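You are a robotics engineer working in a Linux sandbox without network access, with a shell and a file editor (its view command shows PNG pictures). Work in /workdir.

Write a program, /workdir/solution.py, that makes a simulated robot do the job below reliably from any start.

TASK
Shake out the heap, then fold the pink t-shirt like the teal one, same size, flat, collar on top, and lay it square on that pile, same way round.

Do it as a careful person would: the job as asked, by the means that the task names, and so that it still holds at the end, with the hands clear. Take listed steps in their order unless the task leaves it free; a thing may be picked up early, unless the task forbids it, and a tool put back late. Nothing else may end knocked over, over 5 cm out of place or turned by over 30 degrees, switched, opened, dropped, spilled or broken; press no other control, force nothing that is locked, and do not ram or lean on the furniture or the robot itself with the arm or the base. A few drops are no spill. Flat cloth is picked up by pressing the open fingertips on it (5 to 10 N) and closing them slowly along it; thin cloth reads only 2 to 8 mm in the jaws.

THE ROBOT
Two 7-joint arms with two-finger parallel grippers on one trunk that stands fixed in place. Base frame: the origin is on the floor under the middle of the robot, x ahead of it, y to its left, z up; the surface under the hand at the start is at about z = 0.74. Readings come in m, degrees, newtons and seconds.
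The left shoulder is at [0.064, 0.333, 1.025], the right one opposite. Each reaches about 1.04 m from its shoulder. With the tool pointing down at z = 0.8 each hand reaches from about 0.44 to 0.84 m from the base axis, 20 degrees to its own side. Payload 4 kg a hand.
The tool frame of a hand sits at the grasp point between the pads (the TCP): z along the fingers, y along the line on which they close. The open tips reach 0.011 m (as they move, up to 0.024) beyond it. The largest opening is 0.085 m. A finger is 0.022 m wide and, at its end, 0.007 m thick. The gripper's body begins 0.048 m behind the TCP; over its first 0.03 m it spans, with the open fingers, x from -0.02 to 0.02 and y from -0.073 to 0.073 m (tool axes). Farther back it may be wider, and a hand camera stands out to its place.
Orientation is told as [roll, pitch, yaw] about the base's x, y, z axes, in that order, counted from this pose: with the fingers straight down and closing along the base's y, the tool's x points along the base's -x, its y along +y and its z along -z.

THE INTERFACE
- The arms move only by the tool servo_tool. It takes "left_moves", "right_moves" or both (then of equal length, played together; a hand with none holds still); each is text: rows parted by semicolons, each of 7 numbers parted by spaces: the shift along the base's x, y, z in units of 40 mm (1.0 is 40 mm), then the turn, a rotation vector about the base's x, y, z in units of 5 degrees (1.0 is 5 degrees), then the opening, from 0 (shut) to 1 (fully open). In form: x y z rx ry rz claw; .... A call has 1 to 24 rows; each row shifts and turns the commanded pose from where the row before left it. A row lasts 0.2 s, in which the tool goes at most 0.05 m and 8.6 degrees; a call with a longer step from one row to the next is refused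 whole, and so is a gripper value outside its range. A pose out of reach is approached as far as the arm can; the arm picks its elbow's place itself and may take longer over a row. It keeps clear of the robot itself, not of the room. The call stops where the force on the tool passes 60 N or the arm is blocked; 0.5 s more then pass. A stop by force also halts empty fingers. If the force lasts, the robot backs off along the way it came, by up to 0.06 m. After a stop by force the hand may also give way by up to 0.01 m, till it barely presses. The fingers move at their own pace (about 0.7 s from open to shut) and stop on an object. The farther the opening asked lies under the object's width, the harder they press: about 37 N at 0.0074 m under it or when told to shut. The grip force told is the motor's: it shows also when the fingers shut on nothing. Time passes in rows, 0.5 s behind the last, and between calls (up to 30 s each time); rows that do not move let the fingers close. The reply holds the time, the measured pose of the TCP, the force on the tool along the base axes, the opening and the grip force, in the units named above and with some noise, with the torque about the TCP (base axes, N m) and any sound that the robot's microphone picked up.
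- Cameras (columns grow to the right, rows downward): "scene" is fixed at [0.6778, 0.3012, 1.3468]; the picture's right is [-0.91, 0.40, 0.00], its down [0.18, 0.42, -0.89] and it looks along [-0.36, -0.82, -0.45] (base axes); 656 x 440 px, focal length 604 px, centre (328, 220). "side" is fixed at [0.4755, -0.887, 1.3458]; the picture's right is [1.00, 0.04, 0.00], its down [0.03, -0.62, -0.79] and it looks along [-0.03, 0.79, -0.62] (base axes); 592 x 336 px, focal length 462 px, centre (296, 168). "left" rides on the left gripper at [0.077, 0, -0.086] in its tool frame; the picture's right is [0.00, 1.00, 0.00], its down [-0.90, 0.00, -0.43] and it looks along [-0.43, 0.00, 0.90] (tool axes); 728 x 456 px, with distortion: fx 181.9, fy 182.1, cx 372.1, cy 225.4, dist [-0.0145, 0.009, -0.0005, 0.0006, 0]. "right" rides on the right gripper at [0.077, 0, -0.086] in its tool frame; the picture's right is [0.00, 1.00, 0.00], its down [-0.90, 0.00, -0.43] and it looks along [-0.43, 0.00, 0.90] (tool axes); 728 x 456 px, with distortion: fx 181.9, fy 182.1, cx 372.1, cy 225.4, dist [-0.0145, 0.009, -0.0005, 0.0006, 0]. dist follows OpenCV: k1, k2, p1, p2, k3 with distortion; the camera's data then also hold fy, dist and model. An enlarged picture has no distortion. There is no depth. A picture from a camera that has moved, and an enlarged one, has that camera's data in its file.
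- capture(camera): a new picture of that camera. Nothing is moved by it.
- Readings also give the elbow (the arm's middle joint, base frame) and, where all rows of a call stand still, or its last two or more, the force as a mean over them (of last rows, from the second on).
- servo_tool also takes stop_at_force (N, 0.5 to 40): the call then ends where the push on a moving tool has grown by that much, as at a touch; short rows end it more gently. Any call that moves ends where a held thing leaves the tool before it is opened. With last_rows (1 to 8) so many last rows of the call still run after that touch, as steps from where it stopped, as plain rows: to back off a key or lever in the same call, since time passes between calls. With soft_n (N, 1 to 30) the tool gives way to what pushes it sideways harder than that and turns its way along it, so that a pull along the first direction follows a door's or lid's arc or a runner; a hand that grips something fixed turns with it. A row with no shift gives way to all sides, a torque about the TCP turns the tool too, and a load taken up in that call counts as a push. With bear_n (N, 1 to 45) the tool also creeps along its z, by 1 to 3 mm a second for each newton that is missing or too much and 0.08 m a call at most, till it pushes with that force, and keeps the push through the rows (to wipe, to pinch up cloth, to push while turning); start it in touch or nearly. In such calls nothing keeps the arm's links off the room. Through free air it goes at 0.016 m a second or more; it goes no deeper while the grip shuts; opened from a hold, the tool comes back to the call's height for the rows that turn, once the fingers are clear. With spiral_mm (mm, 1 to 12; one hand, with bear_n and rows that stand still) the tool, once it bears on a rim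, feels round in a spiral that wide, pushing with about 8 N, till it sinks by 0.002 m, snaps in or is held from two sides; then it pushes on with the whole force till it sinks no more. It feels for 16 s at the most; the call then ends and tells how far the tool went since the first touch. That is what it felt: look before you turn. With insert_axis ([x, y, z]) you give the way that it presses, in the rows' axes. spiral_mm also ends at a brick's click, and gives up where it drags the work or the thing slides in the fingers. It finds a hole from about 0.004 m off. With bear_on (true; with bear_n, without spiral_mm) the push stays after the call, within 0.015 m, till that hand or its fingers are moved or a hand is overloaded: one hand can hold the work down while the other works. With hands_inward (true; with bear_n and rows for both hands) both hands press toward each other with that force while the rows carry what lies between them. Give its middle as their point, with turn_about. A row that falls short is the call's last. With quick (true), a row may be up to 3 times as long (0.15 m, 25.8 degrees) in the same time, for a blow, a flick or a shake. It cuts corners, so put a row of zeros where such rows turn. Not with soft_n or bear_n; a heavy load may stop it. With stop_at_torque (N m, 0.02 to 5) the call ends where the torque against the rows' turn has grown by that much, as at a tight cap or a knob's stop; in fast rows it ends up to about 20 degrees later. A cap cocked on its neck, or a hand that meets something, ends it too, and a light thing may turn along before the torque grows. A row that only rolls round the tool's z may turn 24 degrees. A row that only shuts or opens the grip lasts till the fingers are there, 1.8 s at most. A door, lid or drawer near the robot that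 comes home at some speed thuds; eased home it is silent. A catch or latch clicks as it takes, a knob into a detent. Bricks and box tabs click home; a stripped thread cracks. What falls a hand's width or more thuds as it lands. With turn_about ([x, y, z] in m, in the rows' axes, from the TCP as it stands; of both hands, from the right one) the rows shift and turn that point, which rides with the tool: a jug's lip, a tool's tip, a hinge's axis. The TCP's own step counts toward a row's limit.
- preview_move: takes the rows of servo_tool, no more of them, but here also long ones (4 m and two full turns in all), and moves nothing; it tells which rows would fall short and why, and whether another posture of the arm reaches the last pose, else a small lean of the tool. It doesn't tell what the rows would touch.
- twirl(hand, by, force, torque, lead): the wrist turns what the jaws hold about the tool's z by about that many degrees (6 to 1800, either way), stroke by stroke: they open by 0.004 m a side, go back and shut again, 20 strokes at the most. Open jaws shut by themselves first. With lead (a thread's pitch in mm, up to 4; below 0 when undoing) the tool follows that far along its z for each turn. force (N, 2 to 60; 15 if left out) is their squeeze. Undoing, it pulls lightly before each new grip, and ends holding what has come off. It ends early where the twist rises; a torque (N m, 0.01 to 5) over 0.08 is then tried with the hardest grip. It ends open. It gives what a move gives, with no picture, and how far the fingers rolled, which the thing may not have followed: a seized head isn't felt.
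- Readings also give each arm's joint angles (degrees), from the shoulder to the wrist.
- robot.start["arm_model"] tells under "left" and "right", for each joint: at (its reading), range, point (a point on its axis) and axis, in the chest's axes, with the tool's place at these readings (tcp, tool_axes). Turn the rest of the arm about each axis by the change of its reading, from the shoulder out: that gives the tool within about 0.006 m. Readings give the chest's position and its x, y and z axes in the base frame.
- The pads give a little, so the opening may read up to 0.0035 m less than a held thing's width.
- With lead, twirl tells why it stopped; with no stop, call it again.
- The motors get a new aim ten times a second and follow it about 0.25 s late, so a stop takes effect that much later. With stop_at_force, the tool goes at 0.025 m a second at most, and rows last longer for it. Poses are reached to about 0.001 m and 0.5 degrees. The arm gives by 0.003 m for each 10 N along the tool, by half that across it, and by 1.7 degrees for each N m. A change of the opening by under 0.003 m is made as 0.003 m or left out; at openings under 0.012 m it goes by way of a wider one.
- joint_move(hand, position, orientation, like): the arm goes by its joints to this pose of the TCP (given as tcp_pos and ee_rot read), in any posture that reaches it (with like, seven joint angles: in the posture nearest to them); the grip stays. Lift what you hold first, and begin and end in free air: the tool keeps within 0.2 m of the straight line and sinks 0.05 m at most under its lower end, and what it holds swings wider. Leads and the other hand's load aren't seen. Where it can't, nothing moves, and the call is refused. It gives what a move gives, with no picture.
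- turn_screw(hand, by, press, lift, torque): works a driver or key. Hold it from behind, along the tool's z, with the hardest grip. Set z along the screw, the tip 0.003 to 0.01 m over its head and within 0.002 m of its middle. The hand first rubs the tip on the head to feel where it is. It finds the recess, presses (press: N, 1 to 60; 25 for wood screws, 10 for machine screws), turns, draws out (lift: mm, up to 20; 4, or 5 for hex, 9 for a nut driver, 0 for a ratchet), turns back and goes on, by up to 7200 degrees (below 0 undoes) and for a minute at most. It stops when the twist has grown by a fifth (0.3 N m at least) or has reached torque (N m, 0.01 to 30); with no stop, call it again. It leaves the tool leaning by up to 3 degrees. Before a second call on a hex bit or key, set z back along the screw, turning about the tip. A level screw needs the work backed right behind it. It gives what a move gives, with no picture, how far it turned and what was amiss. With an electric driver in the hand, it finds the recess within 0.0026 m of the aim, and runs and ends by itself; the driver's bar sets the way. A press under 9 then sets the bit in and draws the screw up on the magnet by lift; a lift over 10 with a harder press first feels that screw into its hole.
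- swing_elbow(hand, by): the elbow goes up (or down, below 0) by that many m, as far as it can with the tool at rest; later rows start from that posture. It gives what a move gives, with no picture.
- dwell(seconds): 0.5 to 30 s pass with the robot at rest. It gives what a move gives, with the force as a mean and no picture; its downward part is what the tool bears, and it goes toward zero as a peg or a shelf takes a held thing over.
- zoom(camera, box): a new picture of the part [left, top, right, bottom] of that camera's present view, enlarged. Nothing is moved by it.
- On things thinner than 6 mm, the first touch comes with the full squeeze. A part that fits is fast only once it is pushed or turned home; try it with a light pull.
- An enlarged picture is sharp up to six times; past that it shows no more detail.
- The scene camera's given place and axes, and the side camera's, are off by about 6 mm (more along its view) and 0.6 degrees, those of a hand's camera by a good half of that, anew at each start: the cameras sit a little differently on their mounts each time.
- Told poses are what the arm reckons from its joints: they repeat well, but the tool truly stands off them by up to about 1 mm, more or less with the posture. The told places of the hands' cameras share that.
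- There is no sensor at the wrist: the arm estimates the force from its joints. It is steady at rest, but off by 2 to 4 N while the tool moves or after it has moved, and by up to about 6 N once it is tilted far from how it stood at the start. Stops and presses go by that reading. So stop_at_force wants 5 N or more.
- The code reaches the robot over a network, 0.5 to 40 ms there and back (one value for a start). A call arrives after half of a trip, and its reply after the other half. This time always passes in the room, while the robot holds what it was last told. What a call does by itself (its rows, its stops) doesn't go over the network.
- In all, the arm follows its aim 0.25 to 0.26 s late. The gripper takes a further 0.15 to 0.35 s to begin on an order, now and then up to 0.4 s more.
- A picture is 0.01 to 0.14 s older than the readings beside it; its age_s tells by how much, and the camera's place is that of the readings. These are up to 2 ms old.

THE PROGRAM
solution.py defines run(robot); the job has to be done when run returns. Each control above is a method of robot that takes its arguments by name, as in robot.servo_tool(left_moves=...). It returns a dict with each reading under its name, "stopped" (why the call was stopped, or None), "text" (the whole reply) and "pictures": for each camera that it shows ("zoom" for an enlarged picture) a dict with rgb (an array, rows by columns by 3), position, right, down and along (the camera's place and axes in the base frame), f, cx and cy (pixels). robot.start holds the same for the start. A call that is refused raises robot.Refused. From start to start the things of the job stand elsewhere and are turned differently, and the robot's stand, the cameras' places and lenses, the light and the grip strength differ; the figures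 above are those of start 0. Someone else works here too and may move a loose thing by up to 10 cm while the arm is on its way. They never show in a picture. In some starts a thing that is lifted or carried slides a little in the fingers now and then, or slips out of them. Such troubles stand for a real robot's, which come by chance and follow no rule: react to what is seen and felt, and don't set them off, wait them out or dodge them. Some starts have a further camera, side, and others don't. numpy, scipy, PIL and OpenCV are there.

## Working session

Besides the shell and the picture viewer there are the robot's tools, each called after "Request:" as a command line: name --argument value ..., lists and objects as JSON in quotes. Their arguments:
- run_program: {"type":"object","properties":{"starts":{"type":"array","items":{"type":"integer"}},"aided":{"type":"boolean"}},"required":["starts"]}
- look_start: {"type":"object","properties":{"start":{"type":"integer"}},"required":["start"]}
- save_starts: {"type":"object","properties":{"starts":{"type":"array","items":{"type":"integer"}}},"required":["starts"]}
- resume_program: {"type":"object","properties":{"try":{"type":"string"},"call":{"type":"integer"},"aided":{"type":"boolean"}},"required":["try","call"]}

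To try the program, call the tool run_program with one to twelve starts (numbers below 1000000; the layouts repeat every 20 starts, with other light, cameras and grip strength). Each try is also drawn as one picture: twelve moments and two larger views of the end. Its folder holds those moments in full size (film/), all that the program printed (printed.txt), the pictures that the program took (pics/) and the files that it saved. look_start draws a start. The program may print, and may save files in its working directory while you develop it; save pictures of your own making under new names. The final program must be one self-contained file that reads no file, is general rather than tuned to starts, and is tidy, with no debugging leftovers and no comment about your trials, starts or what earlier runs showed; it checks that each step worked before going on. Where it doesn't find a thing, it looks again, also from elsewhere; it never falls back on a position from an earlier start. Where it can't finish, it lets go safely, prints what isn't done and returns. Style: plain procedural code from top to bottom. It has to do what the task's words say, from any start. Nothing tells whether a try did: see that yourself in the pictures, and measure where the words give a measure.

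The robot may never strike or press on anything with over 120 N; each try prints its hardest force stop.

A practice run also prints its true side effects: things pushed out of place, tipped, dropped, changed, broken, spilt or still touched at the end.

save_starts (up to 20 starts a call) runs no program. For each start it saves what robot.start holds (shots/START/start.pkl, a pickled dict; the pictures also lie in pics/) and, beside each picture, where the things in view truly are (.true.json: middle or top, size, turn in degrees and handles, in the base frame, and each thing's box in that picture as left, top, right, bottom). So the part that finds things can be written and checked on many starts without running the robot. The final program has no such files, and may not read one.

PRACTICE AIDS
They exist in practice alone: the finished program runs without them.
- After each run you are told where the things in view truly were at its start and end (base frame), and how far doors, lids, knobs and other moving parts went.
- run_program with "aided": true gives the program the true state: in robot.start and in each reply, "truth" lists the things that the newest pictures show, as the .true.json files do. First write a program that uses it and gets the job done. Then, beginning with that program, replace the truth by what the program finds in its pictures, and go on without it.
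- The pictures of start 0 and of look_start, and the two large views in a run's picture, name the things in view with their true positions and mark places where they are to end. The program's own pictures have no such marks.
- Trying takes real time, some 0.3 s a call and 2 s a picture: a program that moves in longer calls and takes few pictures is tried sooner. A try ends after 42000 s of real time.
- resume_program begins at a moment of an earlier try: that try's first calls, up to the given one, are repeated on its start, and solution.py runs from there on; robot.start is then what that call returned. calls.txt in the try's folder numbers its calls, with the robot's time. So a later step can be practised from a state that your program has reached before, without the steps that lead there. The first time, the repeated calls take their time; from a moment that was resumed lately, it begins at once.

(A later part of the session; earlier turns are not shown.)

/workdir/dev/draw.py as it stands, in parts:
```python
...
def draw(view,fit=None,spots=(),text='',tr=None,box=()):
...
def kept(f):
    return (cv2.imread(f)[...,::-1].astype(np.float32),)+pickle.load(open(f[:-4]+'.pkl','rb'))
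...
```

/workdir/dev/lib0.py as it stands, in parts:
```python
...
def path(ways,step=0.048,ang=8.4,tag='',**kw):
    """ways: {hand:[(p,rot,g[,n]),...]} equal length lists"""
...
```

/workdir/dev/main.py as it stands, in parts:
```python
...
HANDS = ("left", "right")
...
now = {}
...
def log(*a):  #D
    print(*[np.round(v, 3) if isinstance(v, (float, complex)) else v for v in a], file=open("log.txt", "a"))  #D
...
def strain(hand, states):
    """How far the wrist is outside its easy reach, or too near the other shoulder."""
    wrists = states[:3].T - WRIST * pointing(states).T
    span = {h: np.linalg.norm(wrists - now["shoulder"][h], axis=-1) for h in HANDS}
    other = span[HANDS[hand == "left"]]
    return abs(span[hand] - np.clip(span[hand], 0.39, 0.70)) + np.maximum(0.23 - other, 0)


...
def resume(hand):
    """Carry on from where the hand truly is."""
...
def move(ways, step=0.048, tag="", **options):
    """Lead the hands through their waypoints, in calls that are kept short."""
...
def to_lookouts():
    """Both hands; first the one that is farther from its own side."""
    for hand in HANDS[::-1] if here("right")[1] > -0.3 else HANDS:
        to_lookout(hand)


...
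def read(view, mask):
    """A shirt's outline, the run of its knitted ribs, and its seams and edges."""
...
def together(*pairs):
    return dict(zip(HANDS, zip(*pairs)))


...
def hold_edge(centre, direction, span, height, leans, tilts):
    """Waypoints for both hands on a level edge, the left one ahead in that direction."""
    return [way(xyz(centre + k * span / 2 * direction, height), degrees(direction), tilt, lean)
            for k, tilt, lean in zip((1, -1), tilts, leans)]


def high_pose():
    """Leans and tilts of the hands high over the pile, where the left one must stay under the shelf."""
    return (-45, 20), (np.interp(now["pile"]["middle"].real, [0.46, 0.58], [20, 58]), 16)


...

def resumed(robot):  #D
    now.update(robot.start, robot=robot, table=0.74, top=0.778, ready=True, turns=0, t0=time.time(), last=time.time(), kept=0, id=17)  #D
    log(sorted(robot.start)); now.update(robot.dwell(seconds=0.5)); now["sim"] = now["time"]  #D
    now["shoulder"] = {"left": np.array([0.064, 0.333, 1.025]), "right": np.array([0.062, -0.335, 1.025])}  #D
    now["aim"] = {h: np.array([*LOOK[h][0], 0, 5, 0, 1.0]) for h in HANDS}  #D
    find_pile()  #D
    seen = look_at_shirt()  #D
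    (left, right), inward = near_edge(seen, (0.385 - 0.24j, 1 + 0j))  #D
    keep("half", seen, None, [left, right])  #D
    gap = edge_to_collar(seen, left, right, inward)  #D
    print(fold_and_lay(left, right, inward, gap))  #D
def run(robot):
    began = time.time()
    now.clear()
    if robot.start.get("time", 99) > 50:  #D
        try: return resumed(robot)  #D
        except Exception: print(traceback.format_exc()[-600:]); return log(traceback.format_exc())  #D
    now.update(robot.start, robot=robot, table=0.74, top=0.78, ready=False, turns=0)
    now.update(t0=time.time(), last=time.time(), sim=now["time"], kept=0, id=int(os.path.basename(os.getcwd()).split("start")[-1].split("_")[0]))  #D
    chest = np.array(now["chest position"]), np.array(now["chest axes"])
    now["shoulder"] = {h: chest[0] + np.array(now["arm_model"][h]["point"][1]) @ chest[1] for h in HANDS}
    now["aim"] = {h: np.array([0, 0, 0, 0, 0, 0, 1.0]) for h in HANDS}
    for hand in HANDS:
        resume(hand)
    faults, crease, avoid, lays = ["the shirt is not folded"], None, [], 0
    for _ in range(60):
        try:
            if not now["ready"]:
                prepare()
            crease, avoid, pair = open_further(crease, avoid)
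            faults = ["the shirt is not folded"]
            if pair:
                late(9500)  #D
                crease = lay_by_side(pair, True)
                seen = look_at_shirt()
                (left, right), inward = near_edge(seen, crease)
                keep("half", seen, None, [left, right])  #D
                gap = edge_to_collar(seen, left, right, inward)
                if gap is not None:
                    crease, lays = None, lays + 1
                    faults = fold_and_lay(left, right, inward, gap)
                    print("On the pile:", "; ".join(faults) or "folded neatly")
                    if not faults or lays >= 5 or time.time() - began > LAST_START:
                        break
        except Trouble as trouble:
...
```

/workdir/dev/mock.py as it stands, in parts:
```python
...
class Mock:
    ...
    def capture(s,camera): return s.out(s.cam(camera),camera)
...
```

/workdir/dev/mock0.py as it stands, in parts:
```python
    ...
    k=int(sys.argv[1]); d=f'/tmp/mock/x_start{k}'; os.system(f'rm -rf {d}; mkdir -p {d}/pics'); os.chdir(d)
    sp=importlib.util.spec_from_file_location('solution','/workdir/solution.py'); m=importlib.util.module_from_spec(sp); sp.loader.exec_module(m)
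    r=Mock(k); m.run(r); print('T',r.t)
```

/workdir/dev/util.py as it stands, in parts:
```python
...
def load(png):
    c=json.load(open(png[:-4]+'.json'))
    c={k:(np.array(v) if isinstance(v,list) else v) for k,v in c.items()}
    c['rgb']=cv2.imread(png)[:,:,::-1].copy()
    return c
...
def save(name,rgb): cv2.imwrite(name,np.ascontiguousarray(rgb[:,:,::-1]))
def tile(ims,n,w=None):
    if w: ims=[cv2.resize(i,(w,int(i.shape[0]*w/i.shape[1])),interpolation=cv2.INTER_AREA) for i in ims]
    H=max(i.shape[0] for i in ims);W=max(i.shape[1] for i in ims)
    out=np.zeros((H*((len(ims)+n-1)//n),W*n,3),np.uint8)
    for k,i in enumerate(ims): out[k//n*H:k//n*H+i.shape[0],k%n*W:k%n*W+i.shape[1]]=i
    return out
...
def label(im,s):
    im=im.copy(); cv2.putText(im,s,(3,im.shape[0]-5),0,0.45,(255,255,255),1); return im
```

View /workdir/view/a.png

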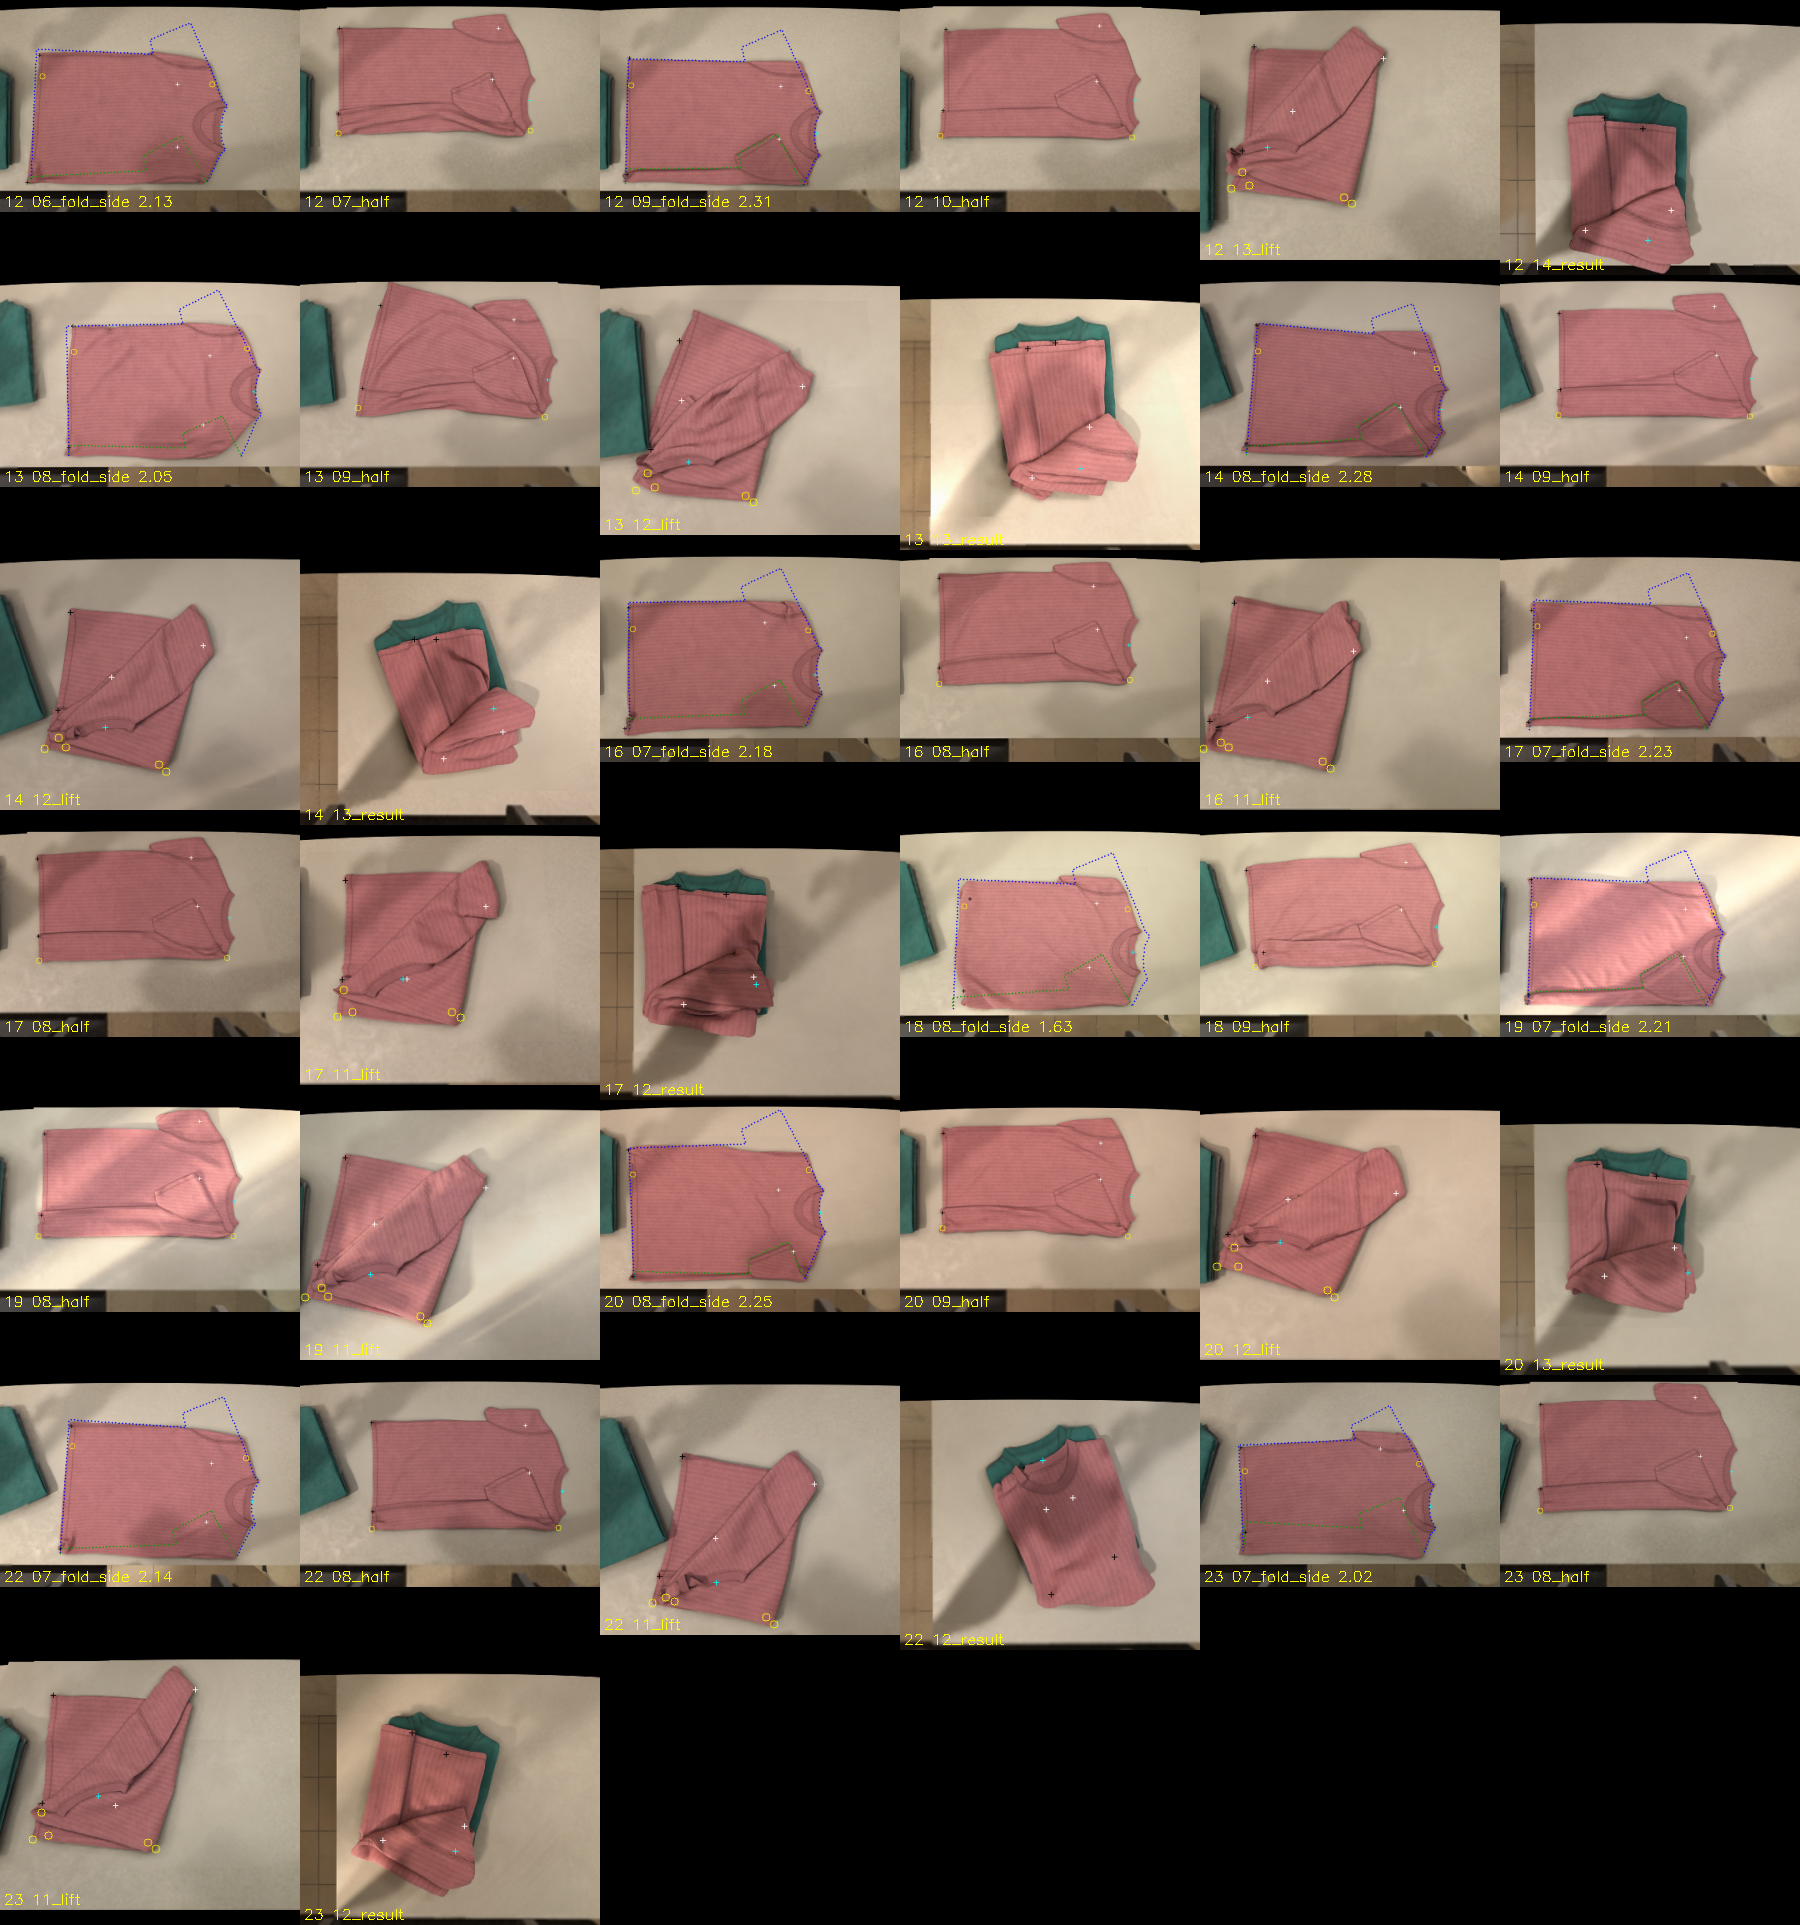

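```bash
cd /workdir; python3 - <<'E'
import glob,json,sys,pickle
sys.path.insert(0,'dev')
import numpy as np,cv2,draw,util
for k in range(20):
    for f in glob.glob(f'shots/{k}/pics/*.true.json'):
        t=json.load(open(f))['things']
        x=[x for x in t if 'teal' in x['name']]
        if x: print(k,x[0]['centre'],round(x[0]['yaw']+90,1),x[0]['size']); break
st=pickle.load(open('shots/0/start.pkl','rb')); print(st['arm_model']['right']['range'])
ims=[]
for f in ['runs/009_start8/v12_lift.png','runs/010_start22/v11_lift.png','runs/010_start16/v11_lift.png']+sorted(glob.glob('runs/01[1-4]_start17/v*lift.png')+glob.glob('runs/014_start17/v*sleeve.png')+glob.glob('runs/01[1-4]_start17/v*result.png')):
    v,fit,spots,tr,cr=draw.kept(f)
    im=cv2.resize(draw.draw(v,fit,spots,'',tr,(0.26,0.9,-0.3,0.34) if 'result' in f else (0.26,0.9,-0.74,-0.1)),(600,600),interpolation=cv2.INTER_CUBIC)
    ims.append(util.label(im,f[5:]))
util.save('view/a.png',util.tile(ims,3))
E
```

```text
0 [0.568, -0.032, 0.769] 1.0 [0.286, 0.372, 0.02]
1 [0.497, -0.03, 0.769] -8.0 [0.286, 0.372, 0.02]
2 [0.552, -0.091, 0.769] 23.0 [0.286, 0.372, 0.02]
3 [0.526, -0.01, 0.769] -14.0 [0.286, 0.372, 0.02]
4 [0.497, -0.068, 0.769] 20.0 [0.286, 0.372, 0.02]
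5 [0.526, -0.003, 0.769] 7.0 [0.286, 0.372, 0.02]
6 [0.488, 0.023, 0.769] -2.0 [0.286, 0.372, 0.02]
7 [0.425, -0.076, 0.769] -4.0 [0.286, 0.372, 0.02]
8 [0.485, -0.056, 0.769] 6.0 [0.286, 0.372, 0.02]
9 [0.55, -0.046, 0.769] -13.0 [0.286, 0.372, 0.02]
10 [0.539, -0.011, 0.769] 12.0 [0.286, 0.372, 0.02]
11 [0.485, -0.059, 0.769] 12.0 [0.286, 0.372, 0.02]
12 [0.455, -0.013, 0.769] 0.0 [0.286, 0.372, 0.02]
13 [0.582, -0.086, 0.769] 6.0 [0.286, 0.372, 0.02]
14 [0.557, -0.047, 0.769] 20.0 [0.286, 0.372, 0.02]
15 [0.542, -0.03, 0.769] -11.0 [0.286, 0.372, 0.02]
16 [0.508, 0.05, 0.769] 1.0 [0.286, 0.372, 0.02]
17 [0.578, 0.038, 0.769] 2.0 [0.286, 0.372, 0.02]
18 [0.54, -0.057, 0.769] 17.0 [0.286, 0.372, 0.02]
19 [0.511, 0.013, 0.769] -2.0 [0.286, 0.372, 0.02]
[[-175.0, 175.0], [-126.0, 126.0], [-175.0, 175.0], [2.0, 145.0], [-175.0, 175.0], [-117.0, 117.0], [-175.0, 175.0]]
```

View /workdir/view/a.png

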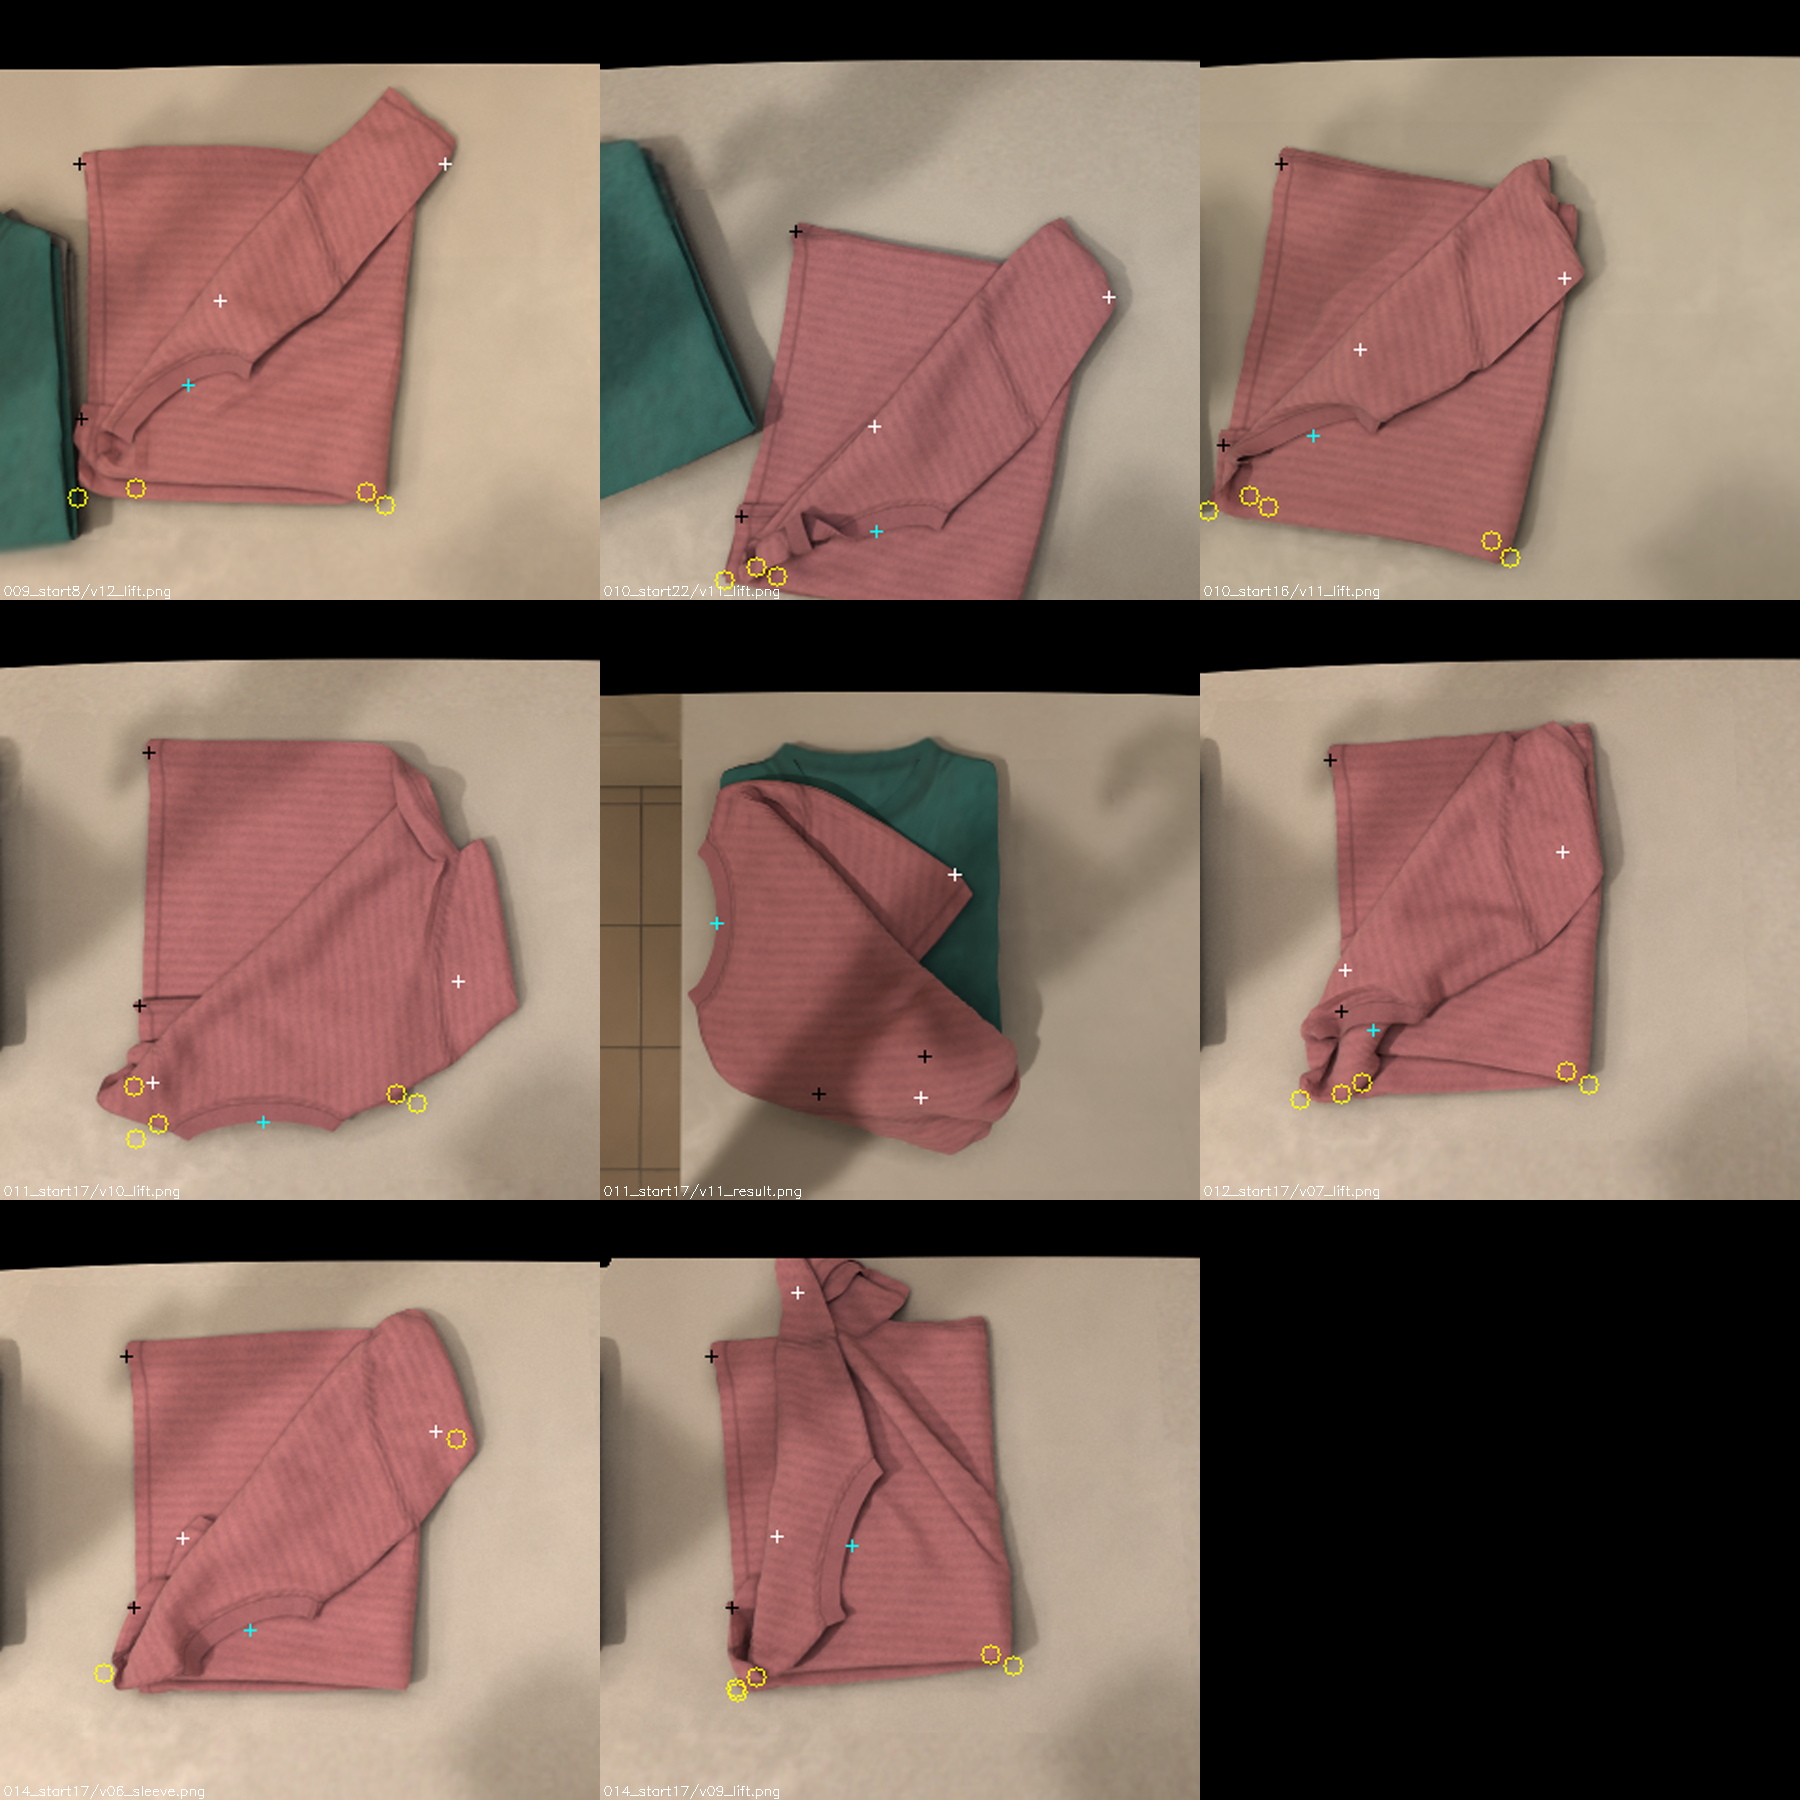

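```bash
cd /workdir; cp dev/main.py dev/main_r3.py; python3 - <<'E'
s=open('dev/main.py').read()
s=s[:s.index('def resumed(robot)')]
s=s.replace('np.clip(span[hand], 0.39, 0.70)','np.clip(span[hand], now.get("near",0.39), now.get("far",0.70))')
s+='''
def run(robot):
    now.update(robot.start, robot=robot, table=0.74, top=0.78, ready=False, turns=0)
    now.update(t0=time.time(), last=time.time(), sim=now["time"], kept=0, id=0)
    chest = np.array(now["chest position"]), np.array(now["chest axes"])
    now["shoulder"] = {h: chest[0] + np.array(now["arm_model"][h]["point"][1]) @ chest[1] for h in HANDS}
    now["aim"] = {h: np.array([0, 0, 0, 0, 0, 0, 1.0]) for h in HANDS}
    for hand in HANDS:
        resume(hand)
    to_lookouts()
    now["near"], now["far"] = 0.2, 0.72
    for mid, ax in ((0.511+0.013j,-2),(0.485-0.059j,12),(0.455-0.013j,0),(0.425-0.076j,-4),(0.582-0.086j,6),(0.552-0.091j,23),(0.55-0.046j,-13),(0.578+0.038j,2)):
        axis=np.exp(1j*np.radians(ax)); now["pile"]={"middle":mid,"axis":axis}
        log("LAYOUT",mid,ax)
        def hold(out,h,leans,tilts): return hold_edge(mid+axis*(-0.03-1j*out),axis,0.26,0.80+h,leans,tilts)
        try:
            move(together(hold(0.076,0.485,*high_pose())),0.12,tag="high")
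            move(together(hold(-0.143,0.28,(-25,22),(10,0))),0.1,tag="flap")
            move(together(hold(0.127,0.028,(0,10),(0,0))),0.1,tag="panel")
            log([l for l in now["text"].split("\\n") if not l.startswith(("left_", "right_", "chest", "time", "left joint", "right joint", "truth"))][:4])
            robot.capture(camera="scene")
            move(together(hold(0.16,0.2,(-10,10),(10,0))),0.1,tag="up")
        except Trouble as t:
            log("TROUBLE",t); to_lookouts()
'''
open('solution.py','w').write(s)
E
```

```text
(no output)
```

Request:
run_program --starts '[7]' --aided true

```text
start 7: the program ran to its end; ended at 94 s after 42 calls; force stops 0; side effects: none; picture: runs/015_start7/film.png
truly, at the start (base frame, m): pink t-shirt middle [0.568, -0.419, 0.783], its own corners (two of the hem, then the upper outer ends) [[0.535, -0.308, 0.742], [0.535, -0.372, 0.741], [0.443, -0.46, 0.751], [0.497, -0.387, 0.741]], the middle of its top edge [0.566, -0.496, 0.763], 13% lying open; folded teal t-shirt middle [0.425, -0.076, 0.769], turned -94.0 degrees; folded grey t-shirt middle [0.442, -0.078, 0.749], turned -96.0 degrees
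truly, at the end (base frame, m): pink t-shirt middle [0.568, -0.419, 0.783], its own corners (two of the hem, then the upper outer ends) [[0.535, -0.308, 0.742], [0.535, -0.372, 0.741], [0.443, -0.46, 0.751], [0.497, -0.387, 0.741]], the middle of its top edge [0.566, -0.496, 0.763], 13% lying open; folded teal t-shirt middle [0.425, -0.076, 0.769], turned -94.0 degrees; folded grey t-shirt middle [0.442, -0.078, 0.749], turned -96.0 degrees
```

```bash
cd /workdir; cut -c1-330 $(ls -d runs/* | tail -1)/log.txt
```

```text
[lookout] real 16 sim 10.1 (+10.1)  
     l:[0.4379, 0.0006, 1.1902] F[1.6, -0.2, -1.3] w0.0851 g0.1 q[29, 28, -31, 46, 19, 105, -51] [0. 5. 0.]
[lookout] real 17 sim 19.9 (+9.8)  
     r:[0.4185, -0.6198, 1.2405] F[1.2, 0.2, 0.9] w0.0851 g0.1 q[-50, 23, -19, 43, 5, 111, 35] [0. 5. 0.]
LAYOUT (0.511+0.013j) -2
[high 5r] real 9 sim 22.7 (+2.8)  
     l:[0.597, -0.054, 1.2963] F[-1.5, -2.7, -1.0] w0.0851 g0.0 q[4, 17, -38, 68, 2, 43, -49] [ -2.  36. -45.] 
     r:[0.3436, -0.0638, 1.3027] F[0.3, 0.3, -0.7] w0.0851 g0.1 q[-34, -6, -61, 66, -14, 92, -37] [-2. 16. 20.]
[flap 3r] real 6 sim 25.1 (+2.4)  
     l:[0.6122, 0.1582, 1.0998] F[-0.1, -0.1, -1.4] w0.0851 g0.0 q[-17, 32, -41, 66, -1, 71, -16] [ -2.  10. -25.] 
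     r:[0.356, 0.1528, 1.0992] F[-0.1, 1.1, 0.9] w0.0851 g0.0 q[18, 33, -61, 72, 23, 69, -76] [-2.  0. 22.]
[panel 4r] real 8 sim 27.8 (+2.7)  
     l:[0.6064, -0.1203, 0.8495] F[-0.1, 0.9, 0.4] w0.0851 g0.1 q[36, 70, -21, 23, 20, 88, -42] [-2.  0.  0.] 
     r:[0.3475, -0.1116, 0.8476] F[0.9, 0.6, 3.2] w0.0851 g0.2 q[-8, 33, -52, 124, 34, 33, -68] [-2.  0. 10.]
[]
[up 2r] real 5 sim 29.9 (+2.1)  
     l:[0.6023, -0.1464, 1.0172] F[0.1, -0.5, 0.0] w0.0851 g0.0 q[35, 54, -23, 30, 18, 83, -46] [ -2.  10. -10.] 
     r:[0.3461, -0.1455, 1.0199] F[0.7, 0.0, 1.4] w0.0851 g0.0 q[-42, 18, -83, 108, 12, 63, -46] [-2.  0. 10.]
LAYOUT (0.485-0.059j) 12
[high 3r] real 3 sim 31.5 (+1.6)  
     l:[0.5874, -0.1012, 1.2942] F[-1.7, -0.3, -2.2] w0.0851 g0.0 q[23, 20, -25, 59, 12, 51, -70] [ 12.  28. -45.] 
     r:[0.3406, -0.1743, 1.3032] F[1.3, 0.3, 0.2] w0.0851 g0.1 q[-73, 22, -127, 70, 14, 97, -38] [12. 16. 20.]
[flap 3r] real 8 sim 34.5 (+3.0)  
     l:[0.5478, 0.1082, 1.098] F[-1.1, 1.7, -2.0] w0.0851 g0.1 q[-9, 18, -32, 84, -6, 58, -33] [ 12.  10. -25.] 
     r:[0.3008, 0.0401, 1.0986] F[0.0, 1.4, 0.9] w0.0851 g0.0 q[-9, 22, -75, 91, 8, 66, -52] [12.  0. 22.]
[panel 4r] real 7 sim 37.2 (+2.7)  
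     l:[0.6079, -0.161, 0.8496] F[1.0, 0.2, -0.4] w0.0851 g0.0 q[40, 70, -15, 24, 16, 82, -58] [12.  5. -4.] 
     r:[0.3559, -0.2197, 0.8478] F[0.8, 0.6, -0.1] w0.0851 g0.0 q[-31, 33, -58, 126, 31, 37, -34] [12.  0. 10.]
[]
[up 2r] real 5 sim 38.4 (+1.2)  
     l:[0.6113, -0.1902, 1.0204] F[-0.2, -0.3, -4.1] w0.0851 g0.2 q[42, 57, -15, 23, 17, 82, -61] [ 12.  13. -14.] 
     r:[0.3629, -0.2518, 1.0193] F[0.7, 0.4, 0.8] w0.0851 g0.1 q[-62, 21, -86, 108, 13, 69, -16] [12.  0. 10.]
LAYOUT (0.455-0.013j) 0
[high 3r] real 6 sim 40.3 (+1.9)  
     l:[0.5483, -0.075, 1.3012] F[-1.4, 0.9, -1.4] w0.0851 g0.0 q[7, 21, -36, 56, -9, 62, -43] [  0.  20. -45.] 
     r:[0.2893, -0.0951, 1.3025] F[1.3, -0.1, 0.6] w0.0851 g0.1 q[-92, 13, -148, 73, 9, 92, -55] [ 0. 16. 20.]
[flap 3r] real 6 sim 42.3 (+2.0)  
     l:[0.5526, 0.1393, 1.0995] F[-0.3, -0.5, -1.7] w0.0851 g0.1 q[-14, 22, -34, 80, -10, 65, -15] [  0.  10. -25.] 
     r:[0.2948, 0.122, 1.0993] F[-0.3, 1.1, 0.7] w0.0851 g0.0 q[-100, -17, -141, 84, -28, 69, -37] [ 0.  0. 22.]
[panel 4r] real 5 sim 44.9 (+2.6)  
     l:[0.555, -0.1398, 0.849] F[0.3, 0.8, -0.7] w0.0851 g0.0 q[39, 64, -17, 37, 15, 80, -49] [0. 0. 0.] 
     r:[0.2956, -0.1423, 0.848] F[0.4, -0.4, 0.9] w0.0851 g0.0 q[-125, -20, -143, 134, -41, 34, 16] [ 0.  0. 10.]
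[]
[up 2r] real 3 sim 46.2 (+1.3)  
     l:[0.5515, -0.1699, 1.0201] F[-1.1, 1.2, -2.0] w0.0851 g0.1 q[40, 49, -19, 40, 16, 79, -52] [  0.  10. -10.] 
     r:[0.2948, -0.1759, 1.0203] F[-0.1, 0.3, 0.3] w0.0851 g0.1 q[-112, 6, -135, 116, -6, 64, -20] [ 0.  0. 10.]
LAYOUT (0.425-0.076j) -4
[high 3r] real 4 sim 48.4 (+2.2)  
     l:[0.5136, -0.1455, 1.2978] F[-0.9, -0.5, -1.1] w0.0851 g0.1 q[18, 23, -33, 54, -6, 61, -48] [ -4.  20. -45.] 
     r:[0.2537, -0.1469, 1.3025] F[0.6, 0.2, 1.3] w0.0851 g0.0 q[-114, 19, -165, 78, 7, 95, -55] [-4. 16. 20.]
[flap 3r] real 4 sim 50.5 (+2.1)  
     l:[0.532, 0.0689, 1.098] F[-1.5, -1.1, -0.9] w0.0851 g0.2 q[-5, 22, -33, 80, -9, 63, -19] [ -4.  10. -25.] 
     r:[0.2751, 0.0703, 1.0991] F[0.4, 0.9, 0.3] w0.0851 g0.0 q[-112, -6, -160, 94, -18, 63, -46] [-4.  0. 22.]
[panel 4r] real 5 sim 52.7 (+2.2)  
     l:[0.5157, -0.2093, 0.848] F[-1.2, -0.2, -0.3] w0.0851 g0.1 q[47, 69, -15, 25, 14, 86, -49] [-4.  0.  0.] 
     r:[0.256, -0.195, 0.8486] F[0.1, 0.6, 0.8] w0.0851 g0.0 q[-138, -12, -150, 144, -36, 27, 15] [-4.  0. 10.]
[]
[up 2r] real 4 sim 54.2 (+1.5)  
     l:[0.51, -0.2394, 1.0188] F[0.1, -1.1, -1.7] w0.0851 g0.0 q[49, 55, -15, 27, 14, 85, -53] [ -4.  10. -10.] 
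     r:[0.2536, -0.2285, 1.0207] F[0.1, 0.2, 1.0] w0.0851 g0.1 q[-120, 17, -142, 123, 1, 65, -27] [-4.  0. 10.]
LAYOUT (0.582-0.086j) 6
[high 4r] real 5 sim 56.9 (+2.7)  
     l:[0.6714, -0.1454, 1.2917] F[-2.5, -1.6, -0.8] w0.0851 g0.0 q[53, 28, 8, 59, 43, 37, -101] [  6.  58. -45.] 
     r:[0.426, -0.1847, 1.3034] F[0.6, 0.5, 0.3] w0.0851 g0.0 q[-125, -5, -121, 61, -26, 102, -2] [ 6. 16. 20.]
[flap 4r] real 5 sim 59.7 (+2.8)  
     l:[0.662, 0.074, 1.0971] F[-1.1, 0.1, -0.9] w0.0851 g0.0 q[-3, 39, -39, 54, 8, 71, -34] [  6.  10. -25.] 
     r:[0.4088, 0.032, 1.0992] F[0.2, 0.6, 1.1] w0.0851 g0.1 q[-117, -22, -132, 79, -38, 82, -8] [ 6.  0. 22.]
[panel 4r] real 7 sim 62.3 (+2.6)  
     l:[0.6888, -0.1981, 0.847] F[0.0, -1.1, -0.1] w0.0851 g0.0 q[39, 72, -19, 25, 26, 65, -56] [  5.  19. -12.] 
     r:[0.4369, -0.2329, 0.8488] F[1.2, 0.7, 1.3] w0.0851 g0.0 q[-144, -34, -133, 114, -44, 53, 43] [ 6.  0. 10.]
[]
[up 2r] real 5 sim 64.2 (+1.9)  
     l:[0.6902, -0.2277, 1.0118] F[-1.5, 0.7, 0.8] w0.0851 g0.1 q[38, 60, -21, 24, 23, 64, -58] [  6.  22. -24.] 
     r:[0.4401, -0.2647, 1.02] F[0.5, 0.4, 0.7] w0.0851 g0.0 q[-140, -20, -123, 97, -26, 78, 28] [ 6.  0. 10.]
LAYOUT (0.552-0.091j) 23
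[high 3r] real 4 sim 66.1 (+1.9)  
     l:[0.6563, -0.1193, 1.2903] F[-1.6, -1.2, 0.5] w0.0851 g0.1 q[53, 30, 3, 52, 46, 54, -108] [ 23.  49. -45.] 
     r:[0.4316, -0.2318, 1.3045] F[0.1, 1.0, 0.9] w0.0851 g0.0 q[-149, -12, -123, 54, -40, 117, 26] [23. 16. 20.]
[flap 3r] real 4 sim 68.8 (+2.7)  
     l:[0.5824, 0.0849, 1.0967] F[-1.3, 0.1, -0.6] w0.0851 g0.1 q[6, 20, -20, 79, -3, 56, -47] [ 23.  10. -25.] 
     r:[0.3518, -0.029, 1.0996] F[-0.6, -0.1, 1.5] w0.0851 g0.1 q[-119, -15, -135, 88, -32, 85, 10] [23.  0. 22.]
[panel 4r] real 5 sim 71.4 (+2.6)  
     l:[0.6884, -0.1658, 0.8472] F[0.0, 0.7, 1.5] w0.0851 g0.1 q[39, 70, -7, 25, 12, 68, -66] [ 22.  12. -13.] 
     r:[0.4561, -0.274, 0.8486] F[0.6, 0.8, 1.3] w0.0851 g0.1 q[-152, -37, -135, 108, -40, 59, 61] [23.  0. 10.]
[]
[up 2r] real 4 sim 73.3 (+1.9)  
     l:[0.6986, -0.194, 1.0147] F[-1.7, -1.1, 0.1] w0.0851 g0.0 q[40, 59, -7, 24, 12, 67, -69] [ 22.  17. -25.] 
     r:[0.469, -0.3043, 1.0199] F[1.0, -0.4, 1.3] w0.0851 g0.1 q[-152, -25, -128, 89, -27, 84, 50] [23.  0. 10.]
LAYOUT (0.55-0.046j) -13
[high 4r] real 7 sim 77.1 (+3.8)  
     l:[0.6183, -0.1305, 1.2931] F[-2.4, -1.1, -1.4] w0.0851 g0.0 q[21, 21, -24, 68, 6, 31, -50] [-13.  49. -45.] 
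     r:[0.3699, -0.0891, 1.3031] F[0.4, -0.5, 0.8] w0.0851 g0.1 q[-85, 3, -124, 66, 4, 90, -54] [-13.  16.  20.]
[flap 3r] real 5 sim 79.6 (+2.5)  
     l:[0.6786, 0.0783, 1.0981] F[0.3, 1.3, -2.4] w0.0851 g0.0 q[2, 48, -32, 35, 1, 88, -11] [-13.  10. -25.] 
     r:[0.4244, 0.1216, 1.0997] F[0.6, 0.3, 0.1] w0.0851 g0.1 q[-109, -29, -130, 70, -40, 76, -36] [-13.   0.  22.]
[panel 4r] real 5 sim 82.1 (+2.5)  
     l:[0.6168, -0.1898, 0.8476] F[0.0, -0.6, -0.9] w0.0851 g0.1 q[41, 71, -16, 23, 18, 78, -35] [-13.   9.  -3.] 
     r:[0.3646, -0.1358, 0.8485] F[0.4, -1.1, 1.1] w0.0851 g0.1 q[-123, -28, -133, 124, -47, 42, 10] [-13.   0.  10.]
[]
[up 2r] real 5 sim 84.2 (+2.1)  
     l:[0.6076, -0.2184, 1.0165] F[0.2, -1.5, 0.0] w0.0851 g0.0 q[40, 58, -18, 24, 14, 78, -37] [-13.  16. -14.] 
     r:[0.3578, -0.1681, 1.0205] F[0.8, 1.0, 1.1] w0.0851 g0.0 q[-106, -6, -118, 109, -16, 65, -18] [-13.   0.  10.]
LAYOUT (0.578+0.038j) 2
[high 3r] real 5 sim 86.5 (+2.3)  
     l:[0.6641, -0.027, 1.2904] F[-2.0, -0.7, 0.9] w0.0851 g0.0 q[37, 15, 2, 79, 33, 22, -86] [  2.  57. -45.] 
     r:[0.4154, -0.0495, 1.3035] F[0.0, 0.8, -0.1] w0.0851 g0.1 q[-108, -11, -120, 56, -24, 96, -23] [ 2. 16. 20.]
[flap 4r] real 7 sim 89.5 (+3.0)  
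     l:[0.6694, 0.1916, 1.0968] F[-1.7, 0.2, -4.0] w0.0851 g0.1 q[-17, 40, -44, 54, 6, 76, -20] [  2.  10. -25.] 
     r:[0.4132, 0.1676, 1.1005] F[-0.4, 1.2, 0.4] w0.0851 g0.2 q[-113, -35, -133, 60, -45, 85, -25] [ 2.  0. 22.]
[panel 4r] real 7 sim 92.3 (+2.8)  
     l:[0.6808, -0.0852, 0.8471] F[0.3, -1.2, -1.7] w0.0851 g0.0 q[30, 71, -25, 22, 26, 81, -42] [ 2.  7. -3.] 
     r:[0.4227, -0.0976, 0.8478] F[0.3, 1.2, 2.1] w0.0851 g0.0 q[-126, -36, -133, 110, -47, 52, 20] [ 2.  0. 10.]
[]
[up 2r] real 5 sim 94.0 (+1.7)  
     l:[0.6789, -0.1141, 1.0158] F[-0.2, 1.2, -1.1] w0.0851 g0.0 q[30, 59, -28, 23, 24, 82, -44] [  2.  14. -13.] 
     r:[0.424, -0.1308, 1.0204] F[0.1, 0.8, 1.0] w0.0851 g0.0 q[-120, -21, -123, 95, -29, 74, 6] [ 2.  0. 10.]
```

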